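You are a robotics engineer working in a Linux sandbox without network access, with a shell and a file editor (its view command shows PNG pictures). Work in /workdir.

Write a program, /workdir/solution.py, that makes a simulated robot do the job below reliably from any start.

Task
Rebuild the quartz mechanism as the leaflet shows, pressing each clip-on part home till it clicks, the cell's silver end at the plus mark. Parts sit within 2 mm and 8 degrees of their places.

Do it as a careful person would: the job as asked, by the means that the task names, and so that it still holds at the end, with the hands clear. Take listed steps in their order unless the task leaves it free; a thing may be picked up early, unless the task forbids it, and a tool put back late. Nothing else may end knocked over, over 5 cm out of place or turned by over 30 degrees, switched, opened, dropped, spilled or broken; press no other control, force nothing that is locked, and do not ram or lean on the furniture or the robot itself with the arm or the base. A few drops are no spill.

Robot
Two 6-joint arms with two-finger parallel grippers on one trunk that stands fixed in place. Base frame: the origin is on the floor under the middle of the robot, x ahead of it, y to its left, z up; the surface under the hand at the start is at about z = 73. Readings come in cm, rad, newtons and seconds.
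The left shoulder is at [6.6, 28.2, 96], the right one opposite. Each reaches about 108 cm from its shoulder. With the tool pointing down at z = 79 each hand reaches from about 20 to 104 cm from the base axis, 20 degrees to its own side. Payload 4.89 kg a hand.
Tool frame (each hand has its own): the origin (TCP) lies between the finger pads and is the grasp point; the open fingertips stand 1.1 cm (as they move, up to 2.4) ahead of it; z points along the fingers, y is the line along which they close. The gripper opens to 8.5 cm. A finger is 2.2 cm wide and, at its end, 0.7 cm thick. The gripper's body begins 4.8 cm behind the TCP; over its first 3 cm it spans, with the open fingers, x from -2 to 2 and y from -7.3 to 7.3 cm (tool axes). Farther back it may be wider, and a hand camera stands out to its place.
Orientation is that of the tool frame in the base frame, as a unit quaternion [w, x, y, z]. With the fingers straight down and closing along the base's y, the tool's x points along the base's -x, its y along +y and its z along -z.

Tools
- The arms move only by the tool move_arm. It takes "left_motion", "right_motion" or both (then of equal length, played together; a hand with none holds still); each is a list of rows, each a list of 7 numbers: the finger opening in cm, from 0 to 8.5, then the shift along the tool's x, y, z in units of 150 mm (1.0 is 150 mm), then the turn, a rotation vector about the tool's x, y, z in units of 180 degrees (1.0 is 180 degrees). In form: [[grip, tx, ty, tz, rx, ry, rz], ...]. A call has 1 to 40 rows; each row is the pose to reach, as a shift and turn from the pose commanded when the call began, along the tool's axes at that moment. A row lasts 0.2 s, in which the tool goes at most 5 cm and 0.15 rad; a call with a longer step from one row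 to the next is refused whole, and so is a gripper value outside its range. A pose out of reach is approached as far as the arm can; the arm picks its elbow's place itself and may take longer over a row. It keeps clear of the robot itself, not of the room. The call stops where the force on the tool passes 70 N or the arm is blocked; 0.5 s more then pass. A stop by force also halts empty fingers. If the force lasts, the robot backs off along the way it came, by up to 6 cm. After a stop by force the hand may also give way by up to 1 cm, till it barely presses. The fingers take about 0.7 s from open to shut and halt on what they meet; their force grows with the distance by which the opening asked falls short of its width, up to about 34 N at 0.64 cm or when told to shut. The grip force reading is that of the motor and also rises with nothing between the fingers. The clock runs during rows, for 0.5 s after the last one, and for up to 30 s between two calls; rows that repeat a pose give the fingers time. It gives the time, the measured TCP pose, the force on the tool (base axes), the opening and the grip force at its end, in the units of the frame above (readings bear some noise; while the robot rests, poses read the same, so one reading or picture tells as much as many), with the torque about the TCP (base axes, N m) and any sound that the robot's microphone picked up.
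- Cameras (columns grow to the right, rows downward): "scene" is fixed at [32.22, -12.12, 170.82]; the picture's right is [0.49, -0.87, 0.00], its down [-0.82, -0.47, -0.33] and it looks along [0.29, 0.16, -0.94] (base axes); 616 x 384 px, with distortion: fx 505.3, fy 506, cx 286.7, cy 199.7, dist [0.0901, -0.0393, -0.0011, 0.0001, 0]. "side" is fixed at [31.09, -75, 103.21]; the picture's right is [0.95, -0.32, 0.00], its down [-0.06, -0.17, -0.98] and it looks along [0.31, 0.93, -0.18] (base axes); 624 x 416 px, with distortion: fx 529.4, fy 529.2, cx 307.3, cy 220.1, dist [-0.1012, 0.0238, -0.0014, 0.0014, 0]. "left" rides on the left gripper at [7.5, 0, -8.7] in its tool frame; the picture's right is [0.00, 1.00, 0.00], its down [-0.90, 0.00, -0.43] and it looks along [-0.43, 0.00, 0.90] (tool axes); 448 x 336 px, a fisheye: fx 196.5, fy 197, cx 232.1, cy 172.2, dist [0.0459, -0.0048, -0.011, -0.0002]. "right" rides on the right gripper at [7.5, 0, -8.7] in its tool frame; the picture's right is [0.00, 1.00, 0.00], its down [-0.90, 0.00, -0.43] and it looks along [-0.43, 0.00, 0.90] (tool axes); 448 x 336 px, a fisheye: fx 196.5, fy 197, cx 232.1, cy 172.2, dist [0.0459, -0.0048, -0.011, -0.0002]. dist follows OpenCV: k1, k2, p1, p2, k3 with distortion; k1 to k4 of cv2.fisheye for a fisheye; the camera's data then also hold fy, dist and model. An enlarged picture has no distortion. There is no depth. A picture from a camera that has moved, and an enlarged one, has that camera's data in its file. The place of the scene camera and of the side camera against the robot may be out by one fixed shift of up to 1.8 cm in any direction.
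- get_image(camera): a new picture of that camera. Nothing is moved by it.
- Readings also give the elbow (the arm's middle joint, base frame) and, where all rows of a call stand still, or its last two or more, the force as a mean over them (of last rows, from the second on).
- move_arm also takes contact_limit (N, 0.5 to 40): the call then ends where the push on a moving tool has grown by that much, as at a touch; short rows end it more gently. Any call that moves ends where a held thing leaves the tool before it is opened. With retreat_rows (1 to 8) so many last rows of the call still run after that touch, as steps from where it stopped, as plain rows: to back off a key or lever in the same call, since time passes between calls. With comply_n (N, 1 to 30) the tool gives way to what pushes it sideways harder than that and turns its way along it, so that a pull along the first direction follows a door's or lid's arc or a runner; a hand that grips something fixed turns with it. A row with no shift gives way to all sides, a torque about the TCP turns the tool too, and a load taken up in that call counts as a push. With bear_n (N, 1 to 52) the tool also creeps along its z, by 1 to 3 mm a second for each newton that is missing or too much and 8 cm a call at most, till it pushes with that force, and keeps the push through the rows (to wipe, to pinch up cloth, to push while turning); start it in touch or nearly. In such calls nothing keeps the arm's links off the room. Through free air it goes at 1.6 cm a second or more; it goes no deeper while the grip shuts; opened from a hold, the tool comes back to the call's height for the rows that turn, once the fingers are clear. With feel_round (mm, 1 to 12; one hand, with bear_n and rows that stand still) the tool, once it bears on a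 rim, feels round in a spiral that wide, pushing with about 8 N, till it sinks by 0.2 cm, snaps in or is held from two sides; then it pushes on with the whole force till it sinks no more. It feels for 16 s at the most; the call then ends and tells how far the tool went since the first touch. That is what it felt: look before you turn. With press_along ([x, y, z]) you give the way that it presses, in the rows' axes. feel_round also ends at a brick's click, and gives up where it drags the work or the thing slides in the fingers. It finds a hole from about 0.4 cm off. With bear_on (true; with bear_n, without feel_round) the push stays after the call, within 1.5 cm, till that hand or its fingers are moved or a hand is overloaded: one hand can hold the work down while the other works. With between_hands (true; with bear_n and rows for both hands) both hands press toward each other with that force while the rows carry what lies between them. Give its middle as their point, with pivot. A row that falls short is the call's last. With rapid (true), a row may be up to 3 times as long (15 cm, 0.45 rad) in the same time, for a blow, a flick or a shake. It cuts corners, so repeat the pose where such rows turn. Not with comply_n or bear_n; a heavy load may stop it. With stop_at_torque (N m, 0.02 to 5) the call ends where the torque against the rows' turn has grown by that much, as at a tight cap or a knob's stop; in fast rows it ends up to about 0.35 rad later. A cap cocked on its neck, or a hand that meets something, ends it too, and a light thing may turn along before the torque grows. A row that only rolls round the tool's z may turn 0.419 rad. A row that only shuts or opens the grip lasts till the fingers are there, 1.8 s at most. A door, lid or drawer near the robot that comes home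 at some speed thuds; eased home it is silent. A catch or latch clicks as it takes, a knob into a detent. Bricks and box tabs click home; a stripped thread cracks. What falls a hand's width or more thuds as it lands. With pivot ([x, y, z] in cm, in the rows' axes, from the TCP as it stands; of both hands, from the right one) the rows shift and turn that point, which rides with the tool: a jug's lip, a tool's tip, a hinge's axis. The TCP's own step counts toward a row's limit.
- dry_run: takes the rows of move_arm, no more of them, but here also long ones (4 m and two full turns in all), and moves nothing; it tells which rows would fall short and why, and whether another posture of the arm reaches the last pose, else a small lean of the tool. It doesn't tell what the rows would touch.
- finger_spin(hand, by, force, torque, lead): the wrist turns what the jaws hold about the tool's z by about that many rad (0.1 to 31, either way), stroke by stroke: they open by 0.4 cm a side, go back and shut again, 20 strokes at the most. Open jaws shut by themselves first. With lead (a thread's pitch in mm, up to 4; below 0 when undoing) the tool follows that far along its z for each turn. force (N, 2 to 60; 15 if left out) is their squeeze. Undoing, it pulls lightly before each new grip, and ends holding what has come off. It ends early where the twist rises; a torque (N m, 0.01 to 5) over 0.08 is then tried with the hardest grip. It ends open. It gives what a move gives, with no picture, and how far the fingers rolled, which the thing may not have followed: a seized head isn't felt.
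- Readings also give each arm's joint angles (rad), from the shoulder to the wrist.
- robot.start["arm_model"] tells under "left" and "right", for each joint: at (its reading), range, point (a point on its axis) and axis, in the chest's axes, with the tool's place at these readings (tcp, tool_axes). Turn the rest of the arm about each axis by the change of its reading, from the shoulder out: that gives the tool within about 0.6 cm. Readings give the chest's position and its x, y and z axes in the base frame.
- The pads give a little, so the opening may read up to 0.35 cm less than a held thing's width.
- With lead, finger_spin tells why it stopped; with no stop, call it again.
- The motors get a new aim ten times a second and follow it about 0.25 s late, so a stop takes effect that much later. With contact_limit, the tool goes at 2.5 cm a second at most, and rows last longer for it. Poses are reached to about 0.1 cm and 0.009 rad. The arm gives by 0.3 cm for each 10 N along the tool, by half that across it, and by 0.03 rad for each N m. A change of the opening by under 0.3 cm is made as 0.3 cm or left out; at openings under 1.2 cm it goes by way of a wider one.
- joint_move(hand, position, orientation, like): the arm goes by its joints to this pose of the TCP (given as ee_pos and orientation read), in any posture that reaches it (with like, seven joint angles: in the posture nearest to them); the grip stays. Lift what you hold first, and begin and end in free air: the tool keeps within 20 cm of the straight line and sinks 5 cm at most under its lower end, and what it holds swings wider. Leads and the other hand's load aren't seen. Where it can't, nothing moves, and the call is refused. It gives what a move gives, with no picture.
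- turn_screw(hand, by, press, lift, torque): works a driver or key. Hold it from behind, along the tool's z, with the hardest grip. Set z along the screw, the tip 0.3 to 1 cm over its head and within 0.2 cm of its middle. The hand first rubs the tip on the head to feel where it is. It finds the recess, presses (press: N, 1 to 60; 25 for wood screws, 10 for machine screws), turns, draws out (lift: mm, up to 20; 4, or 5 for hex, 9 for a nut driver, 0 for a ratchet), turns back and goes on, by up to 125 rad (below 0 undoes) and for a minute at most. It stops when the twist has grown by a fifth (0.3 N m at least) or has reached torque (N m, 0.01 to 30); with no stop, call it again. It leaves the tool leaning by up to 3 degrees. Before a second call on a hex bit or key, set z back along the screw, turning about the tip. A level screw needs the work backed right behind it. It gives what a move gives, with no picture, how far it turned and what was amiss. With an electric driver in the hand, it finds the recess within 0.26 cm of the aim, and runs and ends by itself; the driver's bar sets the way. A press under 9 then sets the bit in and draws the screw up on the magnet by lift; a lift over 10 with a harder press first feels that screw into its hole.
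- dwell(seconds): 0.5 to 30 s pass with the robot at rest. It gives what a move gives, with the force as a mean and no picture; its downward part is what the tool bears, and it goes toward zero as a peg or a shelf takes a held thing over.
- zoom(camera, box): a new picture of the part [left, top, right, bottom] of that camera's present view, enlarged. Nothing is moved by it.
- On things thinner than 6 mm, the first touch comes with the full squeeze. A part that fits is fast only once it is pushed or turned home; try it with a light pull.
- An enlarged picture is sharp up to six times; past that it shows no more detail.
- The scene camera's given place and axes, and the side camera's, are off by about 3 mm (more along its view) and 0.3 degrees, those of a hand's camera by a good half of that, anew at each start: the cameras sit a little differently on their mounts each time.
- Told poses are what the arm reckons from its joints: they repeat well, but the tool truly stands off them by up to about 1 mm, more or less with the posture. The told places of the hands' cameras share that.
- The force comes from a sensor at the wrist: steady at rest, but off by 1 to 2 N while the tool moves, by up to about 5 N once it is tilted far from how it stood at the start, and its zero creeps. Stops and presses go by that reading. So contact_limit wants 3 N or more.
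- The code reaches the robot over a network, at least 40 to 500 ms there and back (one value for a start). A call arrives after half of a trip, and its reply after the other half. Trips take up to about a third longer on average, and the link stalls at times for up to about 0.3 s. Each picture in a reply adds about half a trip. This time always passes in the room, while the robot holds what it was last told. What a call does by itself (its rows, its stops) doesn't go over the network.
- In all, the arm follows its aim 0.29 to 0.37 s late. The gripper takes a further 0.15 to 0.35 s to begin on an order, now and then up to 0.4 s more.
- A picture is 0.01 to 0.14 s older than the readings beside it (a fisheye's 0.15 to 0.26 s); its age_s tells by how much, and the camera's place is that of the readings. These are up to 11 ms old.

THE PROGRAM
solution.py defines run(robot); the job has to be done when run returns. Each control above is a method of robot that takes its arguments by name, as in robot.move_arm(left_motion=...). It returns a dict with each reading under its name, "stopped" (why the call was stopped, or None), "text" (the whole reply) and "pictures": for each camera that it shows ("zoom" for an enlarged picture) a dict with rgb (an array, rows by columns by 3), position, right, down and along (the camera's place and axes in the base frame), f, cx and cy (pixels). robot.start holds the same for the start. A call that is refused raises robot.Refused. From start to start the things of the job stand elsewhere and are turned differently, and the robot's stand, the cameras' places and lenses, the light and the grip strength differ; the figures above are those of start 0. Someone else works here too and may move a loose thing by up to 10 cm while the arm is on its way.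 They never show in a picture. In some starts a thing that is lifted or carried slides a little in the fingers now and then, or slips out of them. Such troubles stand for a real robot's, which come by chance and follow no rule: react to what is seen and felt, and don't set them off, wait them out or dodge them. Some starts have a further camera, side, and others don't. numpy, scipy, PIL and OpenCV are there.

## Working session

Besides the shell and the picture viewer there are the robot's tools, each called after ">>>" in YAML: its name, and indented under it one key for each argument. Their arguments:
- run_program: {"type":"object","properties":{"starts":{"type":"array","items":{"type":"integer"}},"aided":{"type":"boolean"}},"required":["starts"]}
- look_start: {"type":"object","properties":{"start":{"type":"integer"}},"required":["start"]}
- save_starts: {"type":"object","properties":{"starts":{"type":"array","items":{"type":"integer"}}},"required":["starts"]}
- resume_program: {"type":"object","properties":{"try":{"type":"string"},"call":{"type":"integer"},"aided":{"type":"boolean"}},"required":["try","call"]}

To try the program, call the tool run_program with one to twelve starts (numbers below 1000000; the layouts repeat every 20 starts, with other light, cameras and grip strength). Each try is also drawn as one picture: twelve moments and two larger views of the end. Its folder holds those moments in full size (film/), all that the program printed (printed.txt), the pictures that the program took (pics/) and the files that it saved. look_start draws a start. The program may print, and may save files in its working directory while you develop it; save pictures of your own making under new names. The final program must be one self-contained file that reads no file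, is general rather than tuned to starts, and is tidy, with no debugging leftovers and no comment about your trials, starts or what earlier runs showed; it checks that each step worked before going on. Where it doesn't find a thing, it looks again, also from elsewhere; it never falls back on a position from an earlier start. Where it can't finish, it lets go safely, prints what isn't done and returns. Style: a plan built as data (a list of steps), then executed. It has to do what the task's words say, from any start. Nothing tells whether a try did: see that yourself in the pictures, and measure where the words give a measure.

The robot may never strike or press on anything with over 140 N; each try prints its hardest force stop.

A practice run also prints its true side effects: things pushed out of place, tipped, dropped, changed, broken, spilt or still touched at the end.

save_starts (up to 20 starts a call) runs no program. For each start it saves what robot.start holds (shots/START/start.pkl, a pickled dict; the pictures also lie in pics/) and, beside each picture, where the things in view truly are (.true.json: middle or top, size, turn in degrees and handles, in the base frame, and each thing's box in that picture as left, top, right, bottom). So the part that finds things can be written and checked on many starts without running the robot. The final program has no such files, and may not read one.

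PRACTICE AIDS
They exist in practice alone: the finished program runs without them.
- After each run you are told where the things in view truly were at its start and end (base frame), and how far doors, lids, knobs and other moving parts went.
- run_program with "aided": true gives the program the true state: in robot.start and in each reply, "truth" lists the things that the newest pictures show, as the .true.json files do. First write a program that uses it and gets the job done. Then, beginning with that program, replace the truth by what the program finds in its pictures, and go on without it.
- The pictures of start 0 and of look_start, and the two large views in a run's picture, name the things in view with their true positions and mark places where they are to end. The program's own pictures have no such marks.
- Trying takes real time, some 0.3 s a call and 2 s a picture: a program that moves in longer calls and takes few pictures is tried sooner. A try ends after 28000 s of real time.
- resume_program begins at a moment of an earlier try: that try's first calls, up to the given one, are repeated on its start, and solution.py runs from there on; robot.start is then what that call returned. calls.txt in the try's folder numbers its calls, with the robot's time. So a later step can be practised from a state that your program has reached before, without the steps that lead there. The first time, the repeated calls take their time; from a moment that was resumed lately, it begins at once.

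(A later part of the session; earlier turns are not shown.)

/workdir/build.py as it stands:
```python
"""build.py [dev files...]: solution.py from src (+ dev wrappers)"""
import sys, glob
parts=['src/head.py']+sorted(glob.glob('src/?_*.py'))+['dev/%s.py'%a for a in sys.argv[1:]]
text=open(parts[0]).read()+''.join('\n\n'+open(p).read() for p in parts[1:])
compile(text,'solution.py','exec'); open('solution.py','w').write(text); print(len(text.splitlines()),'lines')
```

```bash
cd /workdir && cat src/f_finding.py src/g_seeing.py
```

```text
# ---------------------------------------------------------------- finding things on the table

TABLE = 73.0
CELLS, CORNER, PLAN_SIZE = 6.0, np.array([24.0, -42.0]), (456, 564)
LAYERS = (0.15, 1.1, 2.1)

# Brightness, redness and blueness, as logarithms relative to the table's wood.
TINTS = {"wood": (0, 0, 0), "smoke": (-0.35, 0.05, 0), "white": (0.4, -0.2, 0.28), "dark": (-0.65, -0.18, 0.26),
         "yellow": (0.2, -0.09, -0.34), "blue": (0.1, -0.43, 0.56), "green": (-0.1, -0.55, -0.06),
         "red": (-0.1, 0.5, 0.25), "copper": (-0.45, 0.42, -0.38)}
TINT_SPREAD = np.array([0.13, 0.06, 0.06], np.float32)


def disc(r):
    return ring_edge(0, 0, r, 0, r / 3)[:, :2]


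def oblong(x0, x1, y0, y1):
    return box(x0, x1, y0, y1, 0, 0).outline


# How things look from above: patches of tint, how high they lie over the thing's foot, and the
# turns to try, in degrees.
Mark = namedtuple("Mark", "patches height turns")
ANY_TURN, FACING = range(0, 360, 10), range(-130, -49, 2)
MARKS = {
    "housing": Mark([("dark", oblong(-5, 5, -4.75, 4.8)), ("white", oblong(-7.2, -5.3, -5.3, 5.3)),
                     ("white", oblong(5.3, 7.2, -5.3, 5.3))], 0, FACING),
    "leaflet": Mark([("white", oblong(-21, 21, 0, 0.8)), ("wood", oblong(-21, 21, -2, -0.3)),
                     ("wood", oblong(-24, -21.3, 0, 1)), ("wood", oblong(21.3, 24, 0, 1))], 0.15, FACING),
    "stator plate": Mark([("white", SHAPES["stator plate"][0].outline)], 0.15, ANY_TURN),
    "copper coil": Mark([("copper", oblong(-0.45, 0.45, -1.05, 1.05))], 0.6, ANY_TURN[:18]),
    "bridge plate": Mark([("dark", SHAPES["bridge plate"][0].outline)], 0.25, ANY_TURN),
    "hanger plate": Mark([("white", SHAPES["hanger plate"][0].outline)], 0.15, ANY_TURN),
    "blue gear": Mark([("blue", disc(1.3))], 0.15, [0]),
    "red gear": Mark([("red", disc(1.5))], 0.15, [0]),
    "green gear": Mark([("green", disc(0.8))], 0.15, [0]),
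    "red cell": Mark([("red", oblong(-2.42, 1.36, -0.7, 0.7)), ("white", oblong(1.4, 2.45, -0.6, 0.6))],
                     1.0, ANY_TURN),
    "yellow gear": Mark([("yellow", disc(1.4))], 0.15, [0]),
    "white gear": Mark([("white", disc(1.2))], 0.15, [0]),
    "setting wheel": Mark([("dark", disc(0.78))], 1.0, [0]),
    "rotor": Mark([("dark", disc(0.38))], 1.0, [0]),
    "smoky cover": Mark([("smoke", oblong(-5.03, 5.03, -2.94, 2.94))], 1.5, range(0, 180, 6)),
}


BENCH = oblong(-70, 35, -24, 50)  # its top, from the jig that is fixed on it


def board_mark(board, names):
    """A board looks like the parts that are still on it."""
    patches = [(tint, outline + at[:2]) for name, at in BOARDS[board].items() if name in names and name in MARKS
               for tint, outline in MARKS[name].patches]
    return Mark(patches, 2.1, FACING)


def tint_shares(view):
    """How much each pixel looks like each tint; None if the view shows too little of the table."""
    r, g, b = np.log(view.smooth + 4).transpose(2, 0, 1)
    colour = np.dstack([(r + g + b) / 3, r - g, b - g])
    wood = (np.abs(colour[..., 1] - 0.24) < 0.15) & (np.abs(colour[..., 2] + 0.28) < 0.18)
    if wood.mean() < 0.1:
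        return None
    wood &= colour[..., 0] > np.percentile(colour[wood, 0], 90) - 0.5
    colour -= np.median(colour[wood], axis=0)
    light, weight = (cv2.blur(np.float32(m), (201, 201)) for m in (colour[..., 0] * wood, wood))
    colour[..., 0] -= light / (weight + 0.05)
    misfit = (((colour[:, :, None] - np.float32(list(TINTS.values()))) / TINT_SPREAD) ** 2).sum(axis=3)
    shares = np.exp((misfit.min(axis=2, keepdims=True) - misfit) / 2)
    return shares / shares.sum(axis=2, keepdims=True)


def stencil(outlines, size, origin):
    """The share of each cell of a plan that these outlines cover."""
    image = np.zeros(size, np.uint8)
    for outline in outlines:
        corners = np.round((outline * CELLS + origin)[:, ::-1] * 16).astype(np.int32)
        cv2.fillPoly(image, [corners], 255, cv2.LINE_8, 4)
    return np.float32(image / 255)


def mean_under(image, mask):
    return cv2.filter2D(image, -1, mask / mask.sum(), borderType=cv2.BORDER_CONSTANT).clip(0, 1)


class TablePlan:
    """The tints of the table as seen from above, at several heights; all views agree at the true one."""

    def __init__(self, views):
        cells = np.dstack(np.meshgrid(*map(np.arange, PLAN_SIZE), indexing="ij")) / CELLS + CORNER
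        seen = [(view, shares) for view in views if (shares := tint_shares(view)) is not None]
        self.views, self.layers = views, []
        for height in LAYERS:
            points = np.dstack([cells, np.full(PLAN_SIZE, TABLE + height)])
            total = np.zeros((*PLAN_SIZE, len(TINTS)), np.float32)
            for view, shares in seen:
                pixels = view.project(points)
                clear = view.inside(pixels) & (pixels[..., 1] < view.finger_row)
                column, row = np.round(pixels[clear]).astype(int).T
                total[clear] += view.f * shares[row, column]
            total /= total.sum(axis=2, keepdims=True) + 1e-6
            self.layers.append(dict(zip(TINTS, total.transpose(2, 0, 1).copy())))

    def scores(self, mark, turn):
        """How well the mark, turned so, fits at each place: (the height of its foot, scores) for each layer."""
        half = int(max(norm(outline, axis=1).max() for _, outline in mark.patches) * CELLS) + 8
        tints = [tint for tint, _ in mark.patches]
        masks = [stencil([outline @ pose(yaw=turn)[:2, :2].T], (2 * half + 1,) * 2, half)
                 for _, outline in mark.patches]
        near, far = (cv2.dilate(sum(masks), cv2.getStructuringElement(cv2.MORPH_ELLIPSE, (k, k))) > 0
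                     for k in (3, 11))
        for height, layer in zip(LAYERS, self.layers):
            if height > mark.height - 0.5:
                score = np.mean([np.sqrt(mean_under(layer[tint], mask)) for tint, mask in zip(tints, masks)], 0) ** 2
                if "wood" not in tints:
                    ground = layer["wood"] + layer["smoke"] * ("smoke" not in tints)
                    score *= mean_under(ground, np.float32(far & ~near))
                yield TABLE + max(round(height - mark.height), 0), score

    def find(self, mark, count=1):
        """The poses at which the mark fits best, each with a score from 0 to 1."""
        best, stance = np.zeros(PLAN_SIZE, np.float32), np.zeros((*PLAN_SIZE, 2))
        for turn in np.radians(mark.turns):
            for foot, score in self.scores(mark, turn):
                stance[score > best], best = (foot, turn), np.maximum(best, score)
        found = []
        for _ in range(count):
            cell = np.unravel_index(best.argmax(), PLAN_SIZE)
            found.append(Fit(pose(*(np.array(cell) / CELLS + CORNER), *stance[cell]), float(best[cell])))
            cv2.circle(best, (int(cell[1]), int(cell[0])), int(2 * CELLS), 0, -1)
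        return found

    def likeness(self, shape, T):
        """How well the views bear out the edges of a shape that stands about there."""
        supports = []
        for view in self.views:
            pixel = view.project(carry(T, (0, 0, 0.5)))
            if view.inside(pixel, 15) and pixel[1] < view.finger_row - 10:
                start = search(shape, [T], view, 0.7)[0].pose
                supports.append(fit(shape, start, [view], [0.3, 0.3, 0.05, 0, 0, 0.1], reaches=(3, 2, 2)).support)
        return np.mean(supports or [0.4])

    def region(self, outlines, T):
        return stencil([outline @ T[:2, :2].T + T[:2, 3] for outline in outlines], PLAN_SIZE, -CORNER * CELLS)

    def keep_to(self, outline, T):
        """Forgets all that lies outside an outline."""
        inside = self.region([outline], T)
        for layer in self.layers:
            for image in layer.values():
                image *= inside

    def erase(self, outlines, T):
        """Makes what has been accounted for look like bare wood."""
        gone = cv2.dilate(self.region(outlines, T), np.ones((7, 7))) > 0
        for layer in self.layers:
            for tint, image in layer.items():
                image[gone] = tint == "wood"
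# ---------------------------------------------------------------- where everything is

SEEN, SURE = 0.4, 0.55


def hole_contrast(view, cover):
    """How much the place of the cover's hole differs, all round, from the plastic beside it."""
    rings = np.array([[ring_edge(*COVER_HOLE, r, 2.05, r * np.pi / 8)[:, :3] for r in radii]
                      for radii in ((0.08, 0.14, 0.2), (0.39, 0.45, 0.51))])
    contrasts = []
    for shift in product((-0.08, 0, 0.08), (-0.08, 0, 0.08), [0]):
        inner, outer = (np.log(view.sample(pixels).mean(axis=0) + 4)
                        for pixels in view.project(carry(cover, rings + shift)))
        contrasts.append(np.percentile(norm(inner - outer, axis=1), 30))
    return max(contrasts)


class Scene:
    """The poses of the things, and the ways to measure them in pictures."""

    def __init__(self):
        self.where, self.placed, self.in_vain = {}, [], []
        self.board_of = {name: board for board, names in BOARDS.items() for name in names}

    def seat(self, name):
        return self.where["housing"] @ PARTS[name].seat

    def middle(self, name):
        return carry(self.where[name], (0, 0, 0.6))

    def built(self):
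        """What stands in the housing and may hide something."""
        return [(SHAPES[name], self.seat(name)) for name in self.placed if name != "smoky cover"]

    def obstacles(self, *left_out):
        """Points on all that stands on the bench."""
        return np.vstack([cloud(SHAPES[name], T) for name, T in self.where.items()
                          if name not in (*left_out, "leaflet")])

    def leaflet(self):
        return cloud(SHAPES["leaflet"], self.where["leaflet"], 0.8)

    def set_board(self, board, T):
        self.where[board] = T
        for name, home in self.board_of.items():
            if home == board:
                self.where[name] = T @ pose(*BOARDS[board][name])

    def read_plan(self, plan):
        """Finds all that is still to be fitted. Gives the names of what it does not find."""
        for name in ("housing", "leaflet"):
            if name not in self.where:
                found = plan.find(MARKS[name])[0]
                if found.support < 0.35:
                    return [name]
                height = TABLE + FLOOR_HEIGHT * (name == "housing")
                self.where[name] = pose(*found.pose[:2, 3], height, yaw_of(found.pose))
        plan.keep_to(BENCH, self.where["housing"])
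        plan.erase([JIG[0].outline, oblong(-1.5, 1.5, 4, 7.9 if "hanger plate" in self.placed else 5.9)],
                   self.where["housing"])
        plan.erase([oblong(-25, 25, 0, 40)], self.where["leaflet"])
        missing = []
        for board in BOARDS:
            names = [name for name, home in self.board_of.items() if home == board]
            mark = board_mark(board, names)
            if mark.patches:
                found = plan.find(mark)[0]
                if found.support > 0.3:
                    self.set_board(board, found.pose)
                elif board not in self.where:
                    missing.append(board)
                    continue
            slots = [SLOTS[name][0].outline + BOARDS[board][name][:2] for name in names if name in SLOTS]
            plan.erase([outline for _, outline in mark.patches] + slots, self.where[board])
        for name in dict.fromkeys([*LOOSE, *PARTS]):
            if name not in self.placed and name not in self.board_of:
                found = self.likeliest(name, plan)
                if found.support < 0.12:
                    missing.append(name)
                    self.where.pop(name, None)
                else:
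                    self.where[name] = found.pose
                    if name == "smoky cover":
                        self.where[name] = min(self.rests(name), key=lambda T: T[2, 3])
                    plan.erase([outline for _, outline in MARKS[name].patches], found.pose)
        return missing

    def likeliest(self, name, plan):
        """Where a loose part matches best by tint and by outline; places tried in vain count less."""
        found = [Fit(None, 0.0)]
        for T, score in plan.find(MARKS[name], 4) if name in MARKS else []:
            if score > 0.2:
                score *= plan.likeness(SHAPES[name], T) * 0.7 ** self.times_in_vain(name, T[:2, 3])
                found.append(Fit(T, score))
        return best_of(found)

    def doubt(self, name):
        """A part was not found where it was thought to be."""
        at = self.where[name][:2, 3]
        if name in MARKS and self.times_in_vain(name, at):
            self.board_of.pop(name, None)
        self.in_vain.append((name, at))

    def times_in_vain(self, name, at):
        return sum(other == name and norm(place - at) < 1.5 for other, place in self.in_vain)

    def rests(self, name):
        """The ways in which a part may lie about where it was last seen."""
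        T = self.where[name]
        if name in self.board_of or T[2, 3] > TABLE and self.inside("housing", T, 0, JIG[1]):
            return [T]
        T, edge, heights = pose(*T[:2, 3], TABLE, yaw_of(T)), 2.8 if name == "red cell" else 1.2, {0.0}
        for other in (*BOARDS, "smoky cover"):
            if other in self.where and other not in (name, *self.placed) and self.inside(other, T, edge):
                feet = [self.where[other]] if other in BOARDS else self.rests(other)
                heights |= {foot[2, 3] - TABLE + SHAPES[other][0].z1 for foot in feet}
                heights -= {0.0} if self.inside(other, T, -edge) else set()
        for board, places in BOARDS.items():
            if name in places and norm(carry(self.where[board], places[name])[:2] - T[:2, 3]) < 1.5:
                heights.add(places[name][2])
        rests = [pose(z=height) @ T for height in heights]
        if name == "red cell" and len(heights) > 1:
            rests += [T @ twist((0, 0, 0.55), (0, lean, 0)) for lean in (-0.22, 0.22)]
        return rests

    def way_off_cover(self, name):
        """The way that leads a loose part off the loose cover; zero if the two are apart."""
        cover, T = "smoky cover", self.where[name]
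        loose = set(self.where) - {*self.placed, *self.board_of}
        if name != cover and {name, cover} <= loose and self.inside(cover, T, radius_of(name)):
            return unit((T - self.where[cover])[:3, 3] * (1, 1, 0))
        return np.zeros(3)

    def inside(self, other, T, margin, block=None):
        half = (block or SHAPES[other][0]).outline.max(axis=0)
        return (np.abs(carry(inv(self.where[other]), T[:3, 3])[:2]) < half + margin).all()

    def measure(self, name, view):
        """Measures a part where it waits. Tells whether it is there."""
        shape, before = SHAPES[name], self.where[name]
        if name in SLOTS:
            found = self.measure_in_slot(name, view)
        else:
            play = [0.3, 0.3, 0.06, 0.002, 0.03 if name == "red cell" else 0.002, 0.1]
            for radius, widest in ((1.0, 8), (2.5, 20)):
                turns = [0] if PARTS[name].teeth is not None else np.radians(range(-widest, widest + 1, 4))
                starts = [P @ pose(yaw=turn) for T in self.rests(name) for P in phases(name, T) for turn in turns]
                found = best_of(fit(shape, start.pose, [view], play)
                                for start in search(shape, starts, view, radius)[:3])
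                if found.support > SURE:
                    break
        if found.support < SURE:
            return False
        T = found.pose
        if name == "smoky cover":
            T = max((T, T @ pose(yaw=np.pi)), key=lambda P: hole_contrast(view, P))
        if name in self.board_of:
            board, turn = self.board_of[name], wrap(yaw_of(T) - yaw_of(before)) * (radius_of(name) > 1.8)
            self.set_board(board, pose(*T[:2, 3], 0, turn) @ pose(*-before[:2, 3]) @ self.where[board])
        self.where[name] = T
        return True

    def measure_in_slot(self, name, view):
        """A thin part leans in its slot. Gives the pose in which it would stand upright there."""
        plate, axis = SHAPES[name][0], np.array([1, 0, 0] if name == "circuit card" else [0, 1, 0])
        starts = [self.where[name] @ pose(yaw=turn) for turn in np.radians([-4, 0, 4])]
        shapes = [[*SLOTS[name], Turned(plate, about((0, 0, 0.33), axis * lean))] for lean in (-0.09, 0, 0.09)]
        return best_of(fit(shape, search(shape, starts, view, 0.9)[0].pose, [view], [0.3, 0.3, 0.04, 0, 0, 0.05])
                       for shape in shapes)

    def measure_held(self, name, hand, held, view):
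        """Fits a part in the hand's frame; it may have slid since it was last seen there."""
        shape, pads = SHAPES[name], hand.at @ pose(z=0.2 - tip_depth(hand.gap))
        starts, roll, spin, enough = [hand.at @ held], 0.003, 0.05 if PARTS[name].teeth else 0.01, 0.85
        if PARTS[name].teeth is not None:
            starts = [search(shape, phases(name, starts[0]), view, 0.25)[0].pose]
        elif "contact" in name:
            starts = [starts[0] @ about((0, 0, 1.55), (0, turn, 0)) for turn in (-0.08, -0.04, 0, 0.04, 0.08)]
            shape, roll, enough = CONTACT_FOOT, 0.03, SEEN
        near = best_of(fit(shape, T, [view], [0.1, 0.05, 0.03, roll, 0.02, spin], frame=pads) for T in starts)
        if near.support > enough:
            return Fit(inv(hand.at) @ near.pose, near.support)
        swivels = name == "bridge plate"
        slides = product((0, -0.25, -0.5), (-12, -6, 0, 6, 12), (-8, -4, 0, 4, 8) if swivels else [0])
        starts = [P for down, pitch, turn in slides for P in phases(
            name, pads @ twist((0, 0, down), np.radians([0, pitch, turn])) @ inv(pads) @ near.pose)]
        play = [0.3, 0.05, 0.3, 0.03 if swivels else roll, 0.15, 0.1 if swivels else spin]
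        slid = best_of(fit(shape, start.pose, [view], play, prior=near.pose, frame=pads)
                       for start in search(shape, starts, view, 0.6)[:2])
        found = slid if slid.support > near.support + 0.15 else near
        return Fit(inv(hand.at) @ found.pose, found.support)

    def measure_housing(self, views, shades=()):
        """Measures the housing on its jig, looking farther if it is not where it was."""
        before, shades = self.where["housing"], [*self.built(), *shades]
        for radius, turns in ((0.35, [0]), (1.2, range(-8, 9, 2))):
            start = search(HOUSING, [before @ pose(yaw=np.radians(turn)) for turn in turns], views[0], radius, shades)
            found = fit(HOUSING, start[0].pose, views, [0.1, 0.1, 0.05, 0.002, 0.002, 0.01], shades,
                        reaches=(8, 6, 4, 3, 2, 2))
            if found.support > SEEN:
                self.where["housing"] = pose(*found.pose[:2, 3], TABLE + FLOOR_HEIGHT, yaw_of(found.pose))
                return pose(*found.pose[:3, 3], yaw_of(found.pose))
        raise Trouble("the housing is not to be seen")

    def is_seated(self, name, view):
        shape, seat = SHAPES[name], self.seat(name)
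        shades = [*self.built(), (HOUSING, self.where["housing"])]
        start = search(shape, phases(name, seat), view, 0.15, shades)[0].pose
        found = fit(shape, start, [view], [0.1, 0.1, 0.05, 0.01, 0.01, 0.05], shades)
        return found.support > SEEN - 0.1 and norm(found.pose[:3, 3] - seat[:3, 3]) < 0.3
```

```bash
cd /workdir && cat src/h_work.py src/i_plan.py dev/main.py
```

```text
# ---------------------------------------------------------------- the work

TRAVEL, LOOKOUT = 83.4, 109.0
OVER_GEARS = 1.4  # the fingertips keep so far over the housing's floor when they set a gear in
FEELING = [(0, 0)] * 2 + [far * np.array(way) for far in (0.08, 0.16) for way in ((1, 0), (-1, 0), (0, 1), (0, -1))]


class Workshop:
    """The steps of the job. Each raises Trouble if it did not work."""

    def __init__(self, robot):
        self.hands = [Hand(robot, side) for side in ("right", "left")]
        self.scene, self.hand = Scene(), None
        self.held = self.source = self.home = self.backing = None

    # ---- getting about

    def travel(self, hand, goal, **options):
        """To a pose from above, keeping low and going round the leaflet."""
        start, end = above(hand.aim, TRAVEL), above(goal, TRAVEL)
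        leaflet, back = self.scene.leaflet(), -self.scene.where["leaflet"][:3, 1]
        if clearance(leaflet, goal, 0, options.get("grip", hand.gap)) < 0.3:
            raise Trouble("there is no room beside the leaflet")
        needed = min(2.5, *(clearance(leaflet, T, 0, 8.5) - 0.2 for T in (start, end)))
        detours = [[twist(far * back) @ T for T in ends]
                   for far in (6, 12, 20) for ends in ([start], [end], [start, end])]
        for detour in ([], *detours, [above(start, LOOKOUT), above(end, LOOKOUT)]):
            route = [start, *detour, end]
            if all(clearance(leaflet, T, 0, 8.5) > needed
                   for a, b in zip(route, route[1:]) for T in hand.line(a, b, 2.0)):
                break
        hand.go(*route, goal, step=2.0 if hand.grip == 0 else 4.5, **options)

    def park(self, hand):
        self.travel(hand, pose(42, 42 * hand.sign, 103, np.pi))

    def choose_hand(self, name):
        """Takes the arm that has to stretch least, and gets the other one out of its way."""
        places = [self.scene.where[name][:2, 3], self.scene.where["housing"][:2, 3]]

        def stretch(hand):
            across = max(-hand.sign * places[0][1] - 20, 0)
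            return max(norm(place - hand.pivot) for place in places) + 20 * across - 4 * (hand is self.hand)

        chosen = min(self.hands, key=stretch)
        if self.hand not in (None, chosen):
            self.park(self.hand)
        self.hand = chosen
        return chosen

    def clear_hands(self, _=None):
        if self.hand:
            self.park(self.hand)
        self.hand = None

    # ---- looking round

    def check_cameras(self, _):
        for hand in self.hands:
            for x in (49.5, 45, 54, 41):
                hand.go(above(hand.aim, LOOKOUT), pose(x, 4 + 20 * hand.sign, LOOKOUT, np.pi), grip=2.0, rest=3)
                if hand.calibrate():
                    break

    def survey(self, wanted=None):
        """Looks over the whole bench, and again from elsewhere if something is missing."""
        self.clear_hands()
        for ahead, aside in ((0, 0), (-4, 7), (3, -5)):
            views = []
            for hand in self.hands:
                y = 4 + hand.sign * (20 + aside)
                for x in (49.5 + ahead, 75 + ahead):
                    hand.go(above(hand.aim, LOOKOUT), pose(x, y, LOOKOUT, np.pi), grip=8.5, rest=4)
                    views += [hand.look((x + dx, y + dy, TABLE), 13.5) for dx in (-12.5, 8.5) for dy in (-11.5, 11.5)]
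                hand.go(pose(42, 42 * hand.sign, LOOKOUT, np.pi))
            missing = [name for name in self.scene.read_plan(TablePlan(views)) if name == wanted or name not in PARTS]
            if not missing:
                return
        raise Trouble("not found: " + ", ".join(missing))

    def locate_housing(self, _):
        hand, housing = self.choose_hand("housing"), self.scene.where["housing"]
        self.travel(hand, housing @ hand_at(tips(0, 0, 7.5, -90), 8.5), grip=8.5, rest=3)
        self.scene.measure_housing([hand.look(housing[:3, 3], 8)])

    # ---- taking a part

    def grasp_of(self, name):
        """The hand's pose for taking a part, the opening to come with, and the part's pose in the hand."""
        part, T, hand = PARTS[name], self.scene.where[name], self.hand
        if part.teeth is not None:
            spare = max(SHAPES[name][-1].z1 - 0.6 - part.grip[2, 3], 0)
            grips = [pose(z=higher, yaw=turn - yaw_of(T)) @ part.grip
                     for higher in (0, spare) for turn in np.radians(np.arange(0, 360, 10))]
        elif name in ("red cell", "smoky cover"):
            grips = [part.grip, part.grip @ pose(yaw=np.pi)]
        else:
            grips = [part.grip]
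        T = T if name == "red cell" else pose(*T[:3, 3], yaw_of(T))
        near, leaflet = self.scene.obstacles(name, self.scene.board_of.get(name)), self.scene.leaflet()
        near, pull = near[norm(near[:, :2] - T[:2, 3], axis=1) < 12], self.scene.way_off_cover(name)

        def merit(choice):
            grasp, opening, _ = choice
            room = min(clearance(near, grasp, part.width, opening), clearance(leaflet, grasp, 0, 3) - 1, 0.6)
            wrist = abs(hand.twist_of(grasp))
            firmness = 2 * abs(grasp[:3, 1] @ pull) - grasp[2, 3]
            return min(room, 4 * room - 0.6) + 0.4 * opening + firmness - 0.1 * wrist - 5 * (wrist > 2.85)

        return max(((T @ hand_at(grip, part.width), min(part.width + more, 8.5), inv(hand_at(grip, part.width)))
                    for grip in grips for more in (1.0, 0.6)), key=merit)

    def sight(self, name):
        """Goes over a part and measures it; surveys the bench again if it is gone."""
        for _ in range(3):
            if name in self.scene.where:
                hand = self.choose_hand(name)
                for higher in (0, 1.5):
                    grasp = self.grasp_of(name)[0]
                    hover = above(pose(z=2.5) @ grasp, TABLE + 7.6)
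                    self.travel(hand, pose(z=higher) @ hover, grip=8.5 if PARTS[name].width > 2 else 3.0, rest=3)
                    if self.scene.measure(name, hand.look(self.scene.middle(name), radius_of(name) + 1.5 + higher)):
                        return hand
                self.scene.doubt(name)
            self.survey(name)
        raise Trouble(f"the {name} is not to be found")

    def take(self, name):
        if self.held is not None:
            return
        part, hand = PARTS[name], self.sight(name)
        grasp, opening, held = self.grasp_of(name)
        if abs(wrap(yaw_of(grasp) - yaw_of(hand.aim))) > 0.25:
            self.travel(hand, above(grasp, TABLE + 7.6))
        hand.go(above(grasp, hand.aim[2, 3]), grip=opening)
        ready = pose(z=1.3) @ grasp
        if hand.aim[2, 3] - ready[2, 3] > 1.6 and hand.lower(ready):
            raise Trouble(f"the way down to the {name} is blocked")
        hand.settle(ready, 0.1)
        if hand.lower(grasp) and hand.at[2, 3] > grasp[2, 3] + 0.2:
            raise Trouble(f"the fingers met something over the {name}")
        if abs(hand.at[2, 3] - grasp[2, 3]) > 0.08:
            hand.send([pose(z=np.clip(grasp[2, 3] - hand.at[2, 3], -0.2, 0.2)) @ hand.aim] * 2)
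        hand.fingers(0)
        if not hand.holds(part.width):
            raise Trouble(f"the fingers missed the {name}")
        missed_by = carry(inv(hand.at), grasp[:3, 3]) * (1, 0, 1)
        self.draw_off_cover(name)
        self.source, self.held, hand.clicked = grasp @ held, twist(missed_by) @ held @ part.hang, False
        hand.rise(2.5)
        self.check_hold(name)
        self.stand_back()
        self.scene.board_of.pop(name, None)
        del self.scene.where[name]

    def draw_off_cover(self, name):
        """A part may be caught on the loose cover; the other hand keeps that on the bench."""
        hand, way = self.hand, self.scene.way_off_cover(name)
        if way.any():
            corners = carry(self.scene.where["smoky cover"], list(product((-3.8, 3.8), (-1.6, 1.6), [2.1])))
            self.hold_down(min(corners, key=lambda corner: corner @ way + hand.sign * corner[1]), 1.1)
            hand.go(twist(2.6 * way) @ hand.aim, step=0.2)
            if norm(hand.force[:2]) > 4:
                raise Trouble(f"the {name} is caught on the cover")

    def check_hold(self, name):
        if not self.hand.holds(PARTS[name].width):
            raise Trouble(f"the {name} is not in the fingers")

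    def look_in_hand(self, name):
        self.check_hold(name)
        hand = self.hand
        view = hand.look(carry(hand.at @ self.held, (0, 0, 0.4)), radius_of(name) + 1.5)
        return view, self.scene.measure_held(name, hand, self.held, view)

    def over_bare_wood(self, name):
        """A pose near the housing in which the camera sees nothing else behind the held part."""
        hand, housing = self.hand, self.scene.where["housing"]
        T = above(self.seated_hand(name, housing), TRAVEL)
        eye, middle = (T @ hand.mount)[:3, 3], carry(T @ self.held, (0, 0, 0.6))
        leaflet, enough = self.scene.leaflet(), 1.2 * radius_of(name) + 1.6
        clutter = np.vstack([self.scene.obstacles(name), leaflet[leaflet[:, 2] < middle[2]]])
        shrink = (middle[2] - eye[2]) / (clutter[:, 2:] - eye[2])

        def merit(shift):
            room = norm(eye + (clutter - shift - eye) * shrink - middle, axis=1).min()
            return min(room, enough) - 0.04 * norm(shift) - 0.03 * norm(T[:3, 3] + shift - hand.at[:3, 3])

        shifts = [housing[:3, :3] @ shift for shift in product(range(-16, 17), range(-13, 5), [0])]
        for spot in (twist(shift) @ T for shift in sorted(shifts, key=merit, reverse=True)):
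            within_reach = norm(spot[:2, 3] - hand.pivot) < 84 and hand.sign * spot[1, 3] > -20
            if within_reach and clearance(leaflet, spot, 0, 8.5) > 2.5:
                return spot
        return T

    def examine(self, name):
        """Measures how the part sits in the fingers."""
        self.travel(self.hand, self.over_bare_wood(name), rest=3)
        _, found = self.look_in_hand(name)
        if found.support < SEEN - 0.1:
            raise Trouble(f"the {name} is not to be seen in the fingers")
        self.held = found.pose

    # ---- fitting it

    def seated_hand(self, name, housing):
        """The hand's pose when the part that it holds is home."""
        part, held = PARTS[name], self.held
        if part.teeth is not None:
            held = held @ pose(yaw=-yaw_of(held) - yaw_of(part.grip))
        return housing @ part.seat @ inv(held)

    def line_up(self, name):
        """Brings the part just over its seat. If it seems to have slid on the way, it is examined anew."""
        part, hand, scene = PARTS[name], self.hand, self.scene
        hover = max(part.entry + 0.5, {"stator plate": 2.6, "rotor": 2.6, "smoky cover": 3.2}.get(name, 0))
        for again in (True, False):
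            self.travel(hand, pose(z=hover) @ self.seated_hand(name, scene.where["housing"]), rest=3)
            view, found = self.look_in_hand(name)
            if not again or norm((found.pose - self.held)[:3, 3]) < 0.1:
                break
            self.examine(name)
        views = [hand.look(scene.where["housing"][:3, 3], 7.5), view]
        self.home = self.seated_hand(name, scene.measure_housing(views, [(SHAPES[name], hand.at @ self.held)]))
        ready = pose(z=part.entry + 0.25) @ self.home
        if hover > part.entry + 0.8:
            hand.go(above(self.home, hand.aim[2, 3]))
            if hand.lower(ready):
                raise Trouble(f"the way down is blocked for the {name}")
        hand.settle(ready, 0.07)

    def insert(self, name):
        """Sets the part on its pins or into its slot, feeling round the place that the camera gives."""
        part, hand, home = PARTS[name], self.hand, self.home
        drop = part.drop
        if name in ARBORS:
            drop = max(drop, self.scene.where["housing"][2, 3] + OVER_GEARS + tip_depth(hand.gap) - home[2, 3])
        deepest = max(part.entry - 0.45, drop - 0.08)
        heights = [*part.entry + np.array([0.25, 0.25, 0.05, -0.1]), part.entry / 2 + deepest / 2, deepest, deepest]
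        for x, y in FEELING:
            hand.send([twist(home[:3, :3] @ (x, y, 0) + (0, 0, height)) @ home for height in heights])
            self.check_hold(name)
            if hand.clicked or hand.at[2, 3] - home[2, 3] < max(part.entry - 0.17, drop + 0.13):
                break
            hand.send([pose(z=part.entry + 0.25 - deepest) @ hand.aim])
        else:
            raise Trouble(f"the {name} does not go in")
        end = twist((*(0.012 * hand.force[:2]), drop - deepest)) @ hand.aim
        if end[2, 3] < hand.aim[2, 3] - 0.3:
            hand.lower(end, 8.0)
        else:
            hand.send([end] * 2)

    def back_up(self, name):
        """The housing is held down by its cover."""
        self.hold_down(carry(self.scene.where["housing"], (3 * self.hand.sign, -3, 2.5)), 0.25)

    def hold_down(self, point, depth):
        """The other hand, leaning to its own side, presses on the cover at this point."""
        other = next(hand for hand in self.hands if hand is not self.hand)
        touch = hand_at(tips(*point, 180, roll=35 * other.sign), 0)
        other.go(pose(z=3.4) @ touch @ pose(z=15), grip=0)
        self.backing = other
        other.go(pose(z=1.4) @ touch, step=2.5, rest=1)
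        if not other.lower(pose(z=-0.3) @ touch):
            raise Trouble("the other hand does not feel the cover")
        pressing = other.line(other.aim, pose(z=-depth) @ other.aim, 0.25)
        other.send(pressing + pressing[-1:] * 2)

    def stand_back(self, _=None):
        if self.backing:
            other, self.backing = self.backing, None
            lifted = pose(z=other.at[2, 3] - other.aim[2, 3] + 1.3) @ other.aim
            other.go(lifted, lifted @ pose(z=15))
            self.park(other)

    def press_held(self, name):
        """A thin part is kept in the fingers till it has clicked."""
        hand = self.hand
        hand.press(22 if name in SLOTS else 24)
        if name in SLOTS and not hand.clicked and hand.at[2, 3] > self.home[2, 3] + 0.22:
            raise Trouble(f"the {name} did not go home")

    def release(self, name):
        self.hand.let_go()
        self.held, self.scene.where[name] = None, self.scene.seat(name)
        self.hand.rise(3.0)

    def press_home(self, name):
        """If it has not clicked yet, shut fingers press on its middle."""
        hand = self.hand
        if not hand.clicked:
            touch = self.scene.seat(name) @ hand_at(PARTS[name].push, 0)
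            hand.go(above(hand.aim, touch[2, 3] + 3), pose(z=3) @ touch, grip=0)
            hand.settle(pose(z=1) @ touch)
            hand.lower(pose(z=-0.3) @ touch)
            hand.press(44)
            hand.rise(3.0)
        if not hand.clicked:
            raise Trouble(f"the {name} did not click")

    def inspect(self, name):
        hand, seat = self.hand, self.scene.seat(name)
        hand.go(hand.aim, grip=8.5, rest=4)
        seen = self.scene.is_seated(name, hand.look(carry(seat, (0, 0, 0.4)), radius_of(name) + 1.5))
        if not (seen or hand.clicked):
            raise Trouble(f"the {name} is not in its seat")
        self.scene.placed.append(name)

    # ---- after trouble

    def recover(self, name):
        """Lifts the hands clear; a part that is not properly held is let go."""
        self.stand_back()
        hand = self.hand
        if hand:
            if not (self.held is not None and hand.holds(PARTS[name].width)):
                self.held = None
                if hand.grip == 0:
                    hand.let_go()
            hand.rise(max(TRAVEL - hand.aim[2, 3], 1.0), rest=1)

    def put_back(self, name):
        """Sets what is still held down where it came from."""
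        if self.held is not None:
            self.travel(self.hand, pose(z=2.5) @ self.source @ inv(self.held))
            self.hand.lower(self.source @ inv(self.held))
            self.hand.let_go()
            self.held = None
            self.hand.rise(3.0)
# ---------------------------------------------------------------- the plan

Step = namedtuple("Step", "action subject")
ATTEMPTS = 5


def make_plan():
    """The steps in order. After trouble, work goes back to the first step with the same subject."""
    plan = [Step("check_cameras", "cameras"), Step("survey", "bench"), Step("locate_housing", "bench")]
    for name, part in PARTS.items():
        actions = [("take", True), ("examine", True), ("line_up", True), ("insert", True), ("back_up", part.backed),
                   ("press_held", part.clips), ("release", True), ("press_home", part.clips),
                   ("stand_back", part.backed), ("inspect", True)]
        plan += [Step(action, name) for action, needed in actions if needed]
    return plan + [Step("clear_hands", "hands")]


def run(robot):
    shop, plan, failures = Workshop(robot), make_plan(), Counter()

    def attempt(action, subject):
        try:
            getattr(shop, action)(subject)
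            return True
        except (Trouble, robot.Refused) as trouble:
            print(f"{action} ({subject}): {trouble}")
            return False

    index = 0
    while index < len(plan):
        action, subject = plan[index]
        if attempt(action, subject):
            index += 1
            continue
        failures[subject] += 1
        attempt("recover", subject)
        if failures[subject] == ATTEMPTS:
            attempt("put_back", subject)
            attempt("clear_hands", subject)
            break
        index = [step.subject for step in plan].index(subject)
    left = [name for name in PARTS if name not in shop.scene.placed]
    print("Not fitted: " + ", ".join(left) if left else "The mechanism is rebuilt.")

# ======== development wrapper
import time as _time, pickle as _pickle, sys as _sys, traceback as _tb
from PIL import Image as _Image
_LOG, _OUT = [], open('log.txt', 'w', buffering=1)
_print0 = print
def _log(*a): _print0(*a, file=_OUT)
def print(*a): _print0(*a); _log('!!!!', *a)
class Traced:
    def __init__(s, robot):
        s._r = robot; s.start = robot.start; s.Refused = robot.Refused; s.n = 0; s.t = 0; s.truth = None
    def __getattr__(s, name):
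        f = getattr(s._r, name)
        def call(**kw):
            rep = f(**kw); s.n += 1; s.truth = rep.get('truth'); s.truth = s.truth.get('things') if isinstance(s.truth, dict) else s.truth
            if name == 'move_arm':
                side = 'left' if 'left_motion' in kw else 'right'; s.t = rep['clock']
                rows = kw.get(side + '_motion'); opt = ' '.join(f'{k[:3]}{v}' for k, v in kw.items() if 'motion' not in k)
                extra = [l[:l.find(';')] if l.startswith('stopped') else l for l in rep['text'].splitlines() if not l.startswith(('left', 'right', 'clock', 'chest')) and l.strip()]
                _log(f" c{s.n} t{rep['clock']:.0f} {side[0]} n{len(rows)} g{rows[-1][0]:.2f} {opt} -> {rep[side+'_ee_pos']} gap {rep[side+'_finger_gap']} F {rep.get(side+'_mean force', rep[side+'_contact_force'])}", ' | '.join(extra)[:260])
            elif 'heard' in rep['text'].lower(): _log(' c%d' % s.n, name, 'HEARD', rep['text'][-200:])
            return rep
        return call
_fit0, _count = fit, [0]
def _overlay(v, items, shades=(), scale=2):
    im = cv2.resize((255 * (v.rgb / 255.) ** 0.7).astype(np.uint8), None, fx=scale, fy=scale, interpolation=cv2.INTER_CUBIC)
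    for k, (shape, T) in enumerate(items):
        E = v.outline(shape, T, shades, 3)
        if not len(E): continue
        uv = np.round((v.trace(E, T)[0] + .5) * scale - .5).astype(int); im[uv[:, 1], uv[:, 0]] = im[uv[:, 1], uv[:, 0] + 1] = (0, 255, 0)
    return im[::-1, ::-1]
def _name(shape):
    return 'housing' if shape is HOUSING else next((k for k, v in SHAPES.items() if v is shape), 'other')
_FITS = []
def fit(shape, T, views, play, shades=(), **kw):
    out = _fit0(shape, T, views, play, shades, **kw); _count[0] += 1
    F = kw.get('frame', T); d = untwist(inv(F) @ out.pose @ inv(T) @ F); dp = F[:3, :3].T @ (out.pose[:3, 3] - T[:3, 3])
    if 'likeness' in _sys._getframe(1).f_code.co_qualname: return out
    _log(f"   fit{_count[0]} {_name(shape)} {_sys._getframe(1).f_code.co_qualname.split('.')[1]} pic{[getattr(v,'n','?') for v in views]} sup {out.support:.2f} at {out.pose[:3,3].round(3)} yaw {np.degrees(yaw_of(out.pose)):.1f} d {dp.round(2)} r {np.degrees(d[3:]).round(1)}")
    _FITS.append((_count[0], shape if _name(shape) == 'other' else _name(shape), out.pose, [v.n for v in views], [(_name(s), P) for s, P in shades if _name(s) != 'other']))
    return out
_look0 = Hand.look
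def _look(self, *a, **k):
    v = _look0(self, *a, **k); v.n = self.robot.n
    _LOG.append(dict(n=v.n, side=self.side, at=self.at, gap=self.gap, camera=v.camera, f=v.f, c=v.centre, row=v.finger_row))
    return v
Hand.look = _look
_find0 = TablePlan.find
def _find(self, mark, count=1):
    fs = _find0(self, mark, count); f = fs[0]; _log('   find', next((k for k, v in MARKS.items() if v is mark), 'board'), round(f.support, 2), f.pose[:3, 3].round(1), round(np.degrees(yaw_of(f.pose)))); return fs
_lik0 = Scene.likeliest
def _lik(self, name, plan):
    f = _lik0(self, name, plan); _log('   LIKELIEST', name, round(f.support, 2), None if f.pose is None else f.pose[:3, 3].round(1)); return f
Scene.likeliest = _lik
_hc0 = hole_contrast
def hole_contrast(v, T):
    c = _hc0(v, T); _log('   HOLE', round(c, 2)); return c
TablePlan.find = _find
_held0 = Scene.measure_held
def _held(self, name, hand, held, view):
    f = _held0(self, name, hand, held, view); out = f.pose; _log('   HELD', name, out[:3, 3].round(3), 'change', (out - held)[:3, 3].round(3), 'tilt', np.degrees(np.arcsin(out[:2, 2])).round(1), 'sup', round(f.support, 2), 'pic', view.n)
    for t in hand.robot.truth or []:
        if t['name'] == name: _log('   TRUE', t['centre'], t['tilt'], 'inhand', carry(inv(hand.at), t['centre']).round(2), 'seen', carry(out, (0, 0, t['size'][2] / 2)).round(2))
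    return f
Scene.measure_held = _held
_seated0 = Workshop.seated_hand
def _seated(self, name, housing):
    out = _seated0(self, name, housing); _log('   HOME', out[:3, 3].round(3)); return out
Workshop.seated_hand = _seated
def _state(shop):
    return dict(n=shop.hands[0].robot.n, scene=shop.scene.__dict__, hands=[{k: v for k, v in h.__dict__.items() if k != 'robot'} for h in shop.hands], hand=shop.hands.index(shop.hand) if shop.hand else None,
                rest={k: v for k, v in shop.__dict__.items() if k not in ('hands', 'scene', 'hand', 'backing')})
def _save():
    _pickle.dump(_LOG, open('views.pkl', 'wb'))
    _pickle.dump([(i, s if isinstance(s, str) else 'other', P, n, sh) for i, s, P, n, sh in _FITS], open('fits.pkl', 'wb'))
def _wrap(action):
    f = getattr(Workshop, action)
    def g(self, subject=None):
        if _sys._getframe(1).f_code.co_name == 'attempt':
            r = self.hands[0].robot; _log(f'== {action} {subject} c{r.n} t{r.t:.0f}')
            if action == 'take': _pickle.dump(_state(self), open(f'ck{r.n}.pkl', 'wb')); _save()
        return f(self, subject)
    setattr(Workshop, action, g)
for _a in {s.action for s in make_plan()} | {'recover', 'put_back'}: _wrap(_a)
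np.set_printoptions(suppress=True)
_run0, _init0, _plan0 = run, Workshop.__init__, make_plan
def run(robot):
    global make_plan
    robot = Traced(robot)
    if RESUME:
        st = _pickle.load(open(RESUME, 'rb')); robot.n = st['n']
        def init(self, robot):
            self.hands = [Hand.__new__(Hand) for _ in range(2)]; self.scene = Scene(); self.scene.__dict__.update(st['scene']); self.__dict__.update(st['rest']); self.backing = None
            for h, d in zip(self.hands, st['hands']): h.__dict__.update(d); h.robot = robot
            self.hand = None if st['hand'] is None else self.hands[st['hand']]
        Workshop.__init__ = init
        make_plan = lambda: [s for s in _plan0()[3:] if s.subject not in st['scene']['placed']]
    try: _run0(robot)
    except Exception: _log(_tb.format_exc()); raise
    finally: _save(); _print0('sim time', robot.t, 'cpu', round(_time.process_time()))
RESUME = None
```

```bash
cd /workdir && python3 build.py main && cat dev/e4.py && cat off.py sm.py show.py util.py && ls runs | tail -30
```

```text
1592 lines
import random as _random
def drop_on_way(h,goal,share,width):
    rows=h.line(h.aim,goal,2.0); k=max(int(share*len(rows))-2,0); rows=rows[:k+5]; rows+=rows[-1:]*2
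    steps=[untwist(UPRIGHT@inv(h.aim)@T@UPRIGHT) for T in rows]
    rep=h.robot.move_arm(**{h.side+'_motion':[[float(v) for v in (0 if i<k else min(width+.6,8.5),*s[:3]/15,*s[3:]/np.pi)] for i,s in enumerate(steps)]})
    h.read(rep); h.aim=h.at if rep['stopped'] else rows[-1]; h.grip=min(width+.6,8.5)
def run(robot):
    robot=Traced(robot); shop=Workshop(robot); shop.check_cameras(None); shop.survey(); shop.locate_housing(None)
    sc=shop.scene; rnd=_random.Random(int(robot.start['pictures']['left']['f']*1000)); names=list(PARTS); rnd.shuffle(names)
    names.sort(key=lambda n:(n=='smoky cover')-(n=='white gear'))
    _pickle.dump(dict(sc.where),open('where0.pkl','wb'))
    for name in names:
        try:
            shop.held=None; shop.take(name); h=shop.hand
            goal=above(shop.seated_hand(name,sc.where['housing']),TRAVEL); goal=pose(rnd.uniform(-7,1),rnd.uniform(-3,3))@goal
            h.go(above(h.aim,TRAVEL)); drop_on_way(h,goal,rnd.uniform(.15,1.0),PARTS[name].width); shop.held=None
            lost=h.at[:3,3].copy(); h.go(above(h.aim,TABLE+22),grip=8.5,rest=2); h.look((*lost[:2],TABLE),16)
            t=next((t for t in robot.truth if t['name']==name),None)
            if t is None: print('UNSEEN',name); continue
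            c=np.array(t['centre'])+[rnd.uniform(-.4,.4),rnd.uniform(-.4,.4),0]; ns=[]
            for turn in (-50,0,50):
                shop.travel(h,pose(*c[:2],max(c[2]+8.5,TABLE+9.5),np.radians(180+turn)),grip=8.5,rest=3); ns.append(h.look(c,radius_of(name)+2).n)
            t=next((t for t in robot.truth if t['name']==name),t)
            _log('SAMPLE',dict(t,lost=[float(v) for v in lost.round(1)],views=ns))
            sc.where[name]=pose(*t['centre'][:2],max(t['centre'][2]-.5,TABLE),np.radians(t['yaw']))
        except (Trouble,robot.Refused,KeyError) as e:
            _log('ERR',name,repr(e))
            try: shop.recover(name)
            except Trouble: pass
    Scene.read_plan=lambda s,p:[]
    _log('SURVEY',robot.n); shop.survey(); _save()
_sight0=Workshop.sight
def _sight(self,name):
    keep=Workshop.survey
    def no(self,w=None): raise Trouble('no second survey')
    Workshop.survey=no
    try: return _sight0(self,name)
    finally: Workshop.survey=keep
Workshop.sight=_sight
"""offline helpers: exec src, load logged views"""
import glob, pickle, numpy as np
from util import *
exec(open('/workdir/src/head.py').read() + ''.join('\n' + open(p).read() for p in sorted(glob.glob('/workdir/src/?_*.py'))))
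np.set_printoptions(suppress=True, precision=3, linewidth=170)
def views_of(d):
    d = sorted(glob.glob(f'/workdir/runs/{d}'))[0]
    log = pickle.load(open(d + '/views.pkl', 'rb')); fs = sorted(glob.glob(d + '/pics/*_zoom.png'), key=lambda f: int(f.split('/')[-1].split('_')[0])); out = []
    for l, f in zip(log, fs[-len(log):]):
        v = View(dict(rgb=np.array(Image.open(f).convert('RGB')), f=l['f'], cx=l['c'][0], cy=l['c'][1]), l['camera'], [(finger_shape(l['gap']), l['at'])])
        v.n, v.at, v.gap, v.side = l['n'], l['at'], l['gap'], l['side']; out.append(v)
    return out
"""sm.py RUN [-v]: per-part summary of logs"""
import sys,glob,re,numpy as np
def parse(d):
    parts=[];cur=None;act=None
    for l in open(d+'/log.txt'):
        m=re.match(r'== (\w+) (.*) c(\d+) t(\d+)',l)
        if m:
            act=m[1]
            if act=='take': cur=dict(name=m[2],c=int(m[3]),t=int(m[4]),probes=0,sight=[],held=[],hous=[],snap=None,notes=[],hole=[],seat=None,arm='?',last=None,true=[]); parts.append(cur)
            continue
        if cur is None: continue
        if l.startswith('!!!!'): cur['notes'].append(l[5:].strip().split('): ')[-1][:60])
        m=re.match(r'\s+fit(\d+) (.*?) (measure\w*|is_seated) pic\[.*?\] sup (\S+) at \[(.*?)\] yaw (\S+) d \[(.*?)\]',l)
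        if m:
            sup=float(m[4]); k=m[3]
            if k in('measure','measure_in_slot'): cur['sight'].append(sup)
            elif k=='measure_housing': cur['hous'].append(sup)
            elif k=='is_seated': cur['seat']=sup
        m=re.match(r'\s+HOLE (\S+)',l)
        if m: cur['hole'].append(float(m[1]))
        m=re.match(r'\s+HELD .*change \[(.*?)\] tilt \[(.*?)\] sup (\S+) pic (\d+)',l)
        if m: cur['held'].append((np.array(m[1].split(),float),np.array(m[2].split(),float),float(m[3]),int(m[4]),act))
        m=re.match(r' c(\d+) t(\d+) (\w) n(\d+) .*F \[(.*?)\](.*)',l)
        if m:
            F=float(m[5].split(',')[2]); cur['t1']=int(m[2])
            if act=='insert': cur['arm']=m[3]; cur['probes']+=m[4]=='7'
            if 'heard' in m[6]:
                cur['snap']=f"{act[-4:]}{max(F,cur['last'] or 0):.0f}" if 'snap' in m[6] else cur['snap']
                if 'heard: snap' not in m[6]: cur['notes'].append(f'c{m[1]} '+m[6][m[6].index('heard'):].strip()[:40])
            if 'stopped' in m[6] and 'as was asked' not in m[6]: cur['notes'].append(f'c{m[1]} '+m[6][m[6].index('stopped'):].strip()[8:70])
            cur['last']=F
    return parts
if __name__=='__main__':
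  full='-v' in sys.argv
  for d in sorted(glob.glob(f'/workdir/runs/{sys.argv[1]}*'),key=lambda d:int(d.split('start')[1])):
    P=parse(d); out=[]
    for p in P:
        H=p['held']; ch=[np.abs(h[0]).max() for h in H]; s=max(p['sight'],default=0)
        odd=p['notes'] or p['probes']>2 or max(ch[1:],default=0)>.09 or max(ch[:1],default=0)>.16 or (p['sight'] and s<.5) or (H and H[0][2]<.45) or min(p['hous'],default=1)<.55 or (p['seat'] or 0)<.45 or (p['hole'] and abs(p['hole'][0]-p['hole'][1])<.12) or (p['snap'] or '').startswith('home')
        if full or odd: out.append(f"  c{p['c']} {p['name'][:8]} {p['arm']} see{s:.2f}{p['hole'] or ''} held[{' '.join(f'{h[4][0]}{h[3]}:{h[2]:.2f}~{c:.2f}' for h,c in zip(H,ch))}] H{p['hous']} pr{p['probes']} {p['snap'] or ''} seat{p['seat']} {' | '.join(p['notes'])}")
    print(d.split('/')[-1],'probes',''.join(str(min(p['probes'],9)) for p in P)); print('\n'.join(out)) if out else 0
"""show.py RUN fit ids -> v/a.png overlays"""
import sys
from off import *
def fits_of(run):
    d=sorted(glob.glob(f'/workdir/runs/{run}*'))[0]; V={v.n:v for v in views_of(d.split('/')[-1])}
    sh=lambda n: HOUSING if n=='housing' else SHAPES.get(n)
    return {i:(n,sh(n),P,[V[k] for k in ns],[(sh(a),b) for a,b in shades]) for i,n,P,ns,shades in pickle.load(open(d+'/fits.pkl','rb'))},V
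def overlay(v,shape,T,shades=(),scale=2):
    im=cv2.resize((255*(v.rgb/255.)**0.7).astype(np.uint8),None,fx=scale,fy=scale,interpolation=cv2.INTER_CUBIC)
    E=v.outline(shape,T,shades,4) if shape else []
    if len(E):
        uv=np.round((v.trace(E,T)[0]+.5)*scale-.5).astype(int)
        for a in (0,1):
            for b in (0,1): im[uv[:,1]+a,uv[:,0]+b]=(0,255,0)
    return im[::-1,::-1]
if __name__=='__main__':
    ims=[];lab=[];run=None
    for a in sys.argv[1:]:
        if '_' in a: F,V=fits_of(a); run=a; continue
        if a[0]=='p': ims.append(overlay(V[int(a[1:])],None,None))
        else: n,s,P,vs,shades=F[int(a)]; ims.append(overlay(vs[-1],s,P,shades))
        lab.append(run[9:]+':'+a)
    n=len(ims); cols=n if n<=3 else 2 if n==4 else 3 if n<=9 else 4
    sheet(ims,'a',cols,{1:896,2:700,3:520,4:400}[cols],labels=lab)
import glob, json, numpy as np, cv2
from PIL import Image
def load(f):
    c = json.load(open(f[:-4] + '.json'))
    c = {k: (np.array(v) if isinstance(v, list) else v) for k, v in c.items()}
    c['rgb'] = np.array(Image.open(f).convert('RGB')); c['file'] = f
    return c
def pics(run, pat='zoom'):
    return [load(f) for f in sorted(glob.glob(f'/workdir/runs/{run}*/pics/*{pat}.png'))]
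def gam(im, g=0.6):
    return (255 * (im / 255.) ** g).astype(np.uint8)
def sheet(ims, name, cols=3, size=None, rot=False, g=1, labels=None):
    out = []
    size = size or (ims[0].shape[1], ims[0].shape[0])
    if np.isscalar(size): size = (size, size)
    for i, im in enumerate(ims):
        if im.dtype != np.uint8: im = np.clip(im, 0, 255).astype(np.uint8)
        if im.ndim == 2: im = np.dstack([im] * 3)
        if rot: im = im[::-1, ::-1]
        im = cv2.resize(gam(im, g), size, interpolation=cv2.INTER_CUBIC if size[0] > im.shape[1] else cv2.INTER_AREA).copy()
        cv2.putText(im, str(labels[i] if labels else i), (4, 16), 0, 0.55, (0, 255, 255), 2)
        out.append(im)
    while len(out) % cols: out.append(np.zeros_like(out[0]))
    Image.fromarray(np.vstack([np.hstack(out[i:i + cols]) for i in range(0, len(out), cols)])).save(f'/workdir/v/{name}.png')
def truth(s):
    T = {}
    for f in glob.glob(f'/workdir/shots/{s}/pics/*.true.json'):
        for t in json.load(open(f))['things']: T[t['name']] = t
    return T
031_start28
031_start29
031_start30
031_start33
031_start35
032_start11
032_start12
032_start17
032_start23
032_start25
032_start26
032_start28
032_start35
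033_start23
033_start28
033_start35
034_start35
035_start1
035_start4
036_start1
037_start0
037_start1
037_start10
037_start14
037_start16
037_start2
037_start4
037_start6
037_start7
037_start8
```

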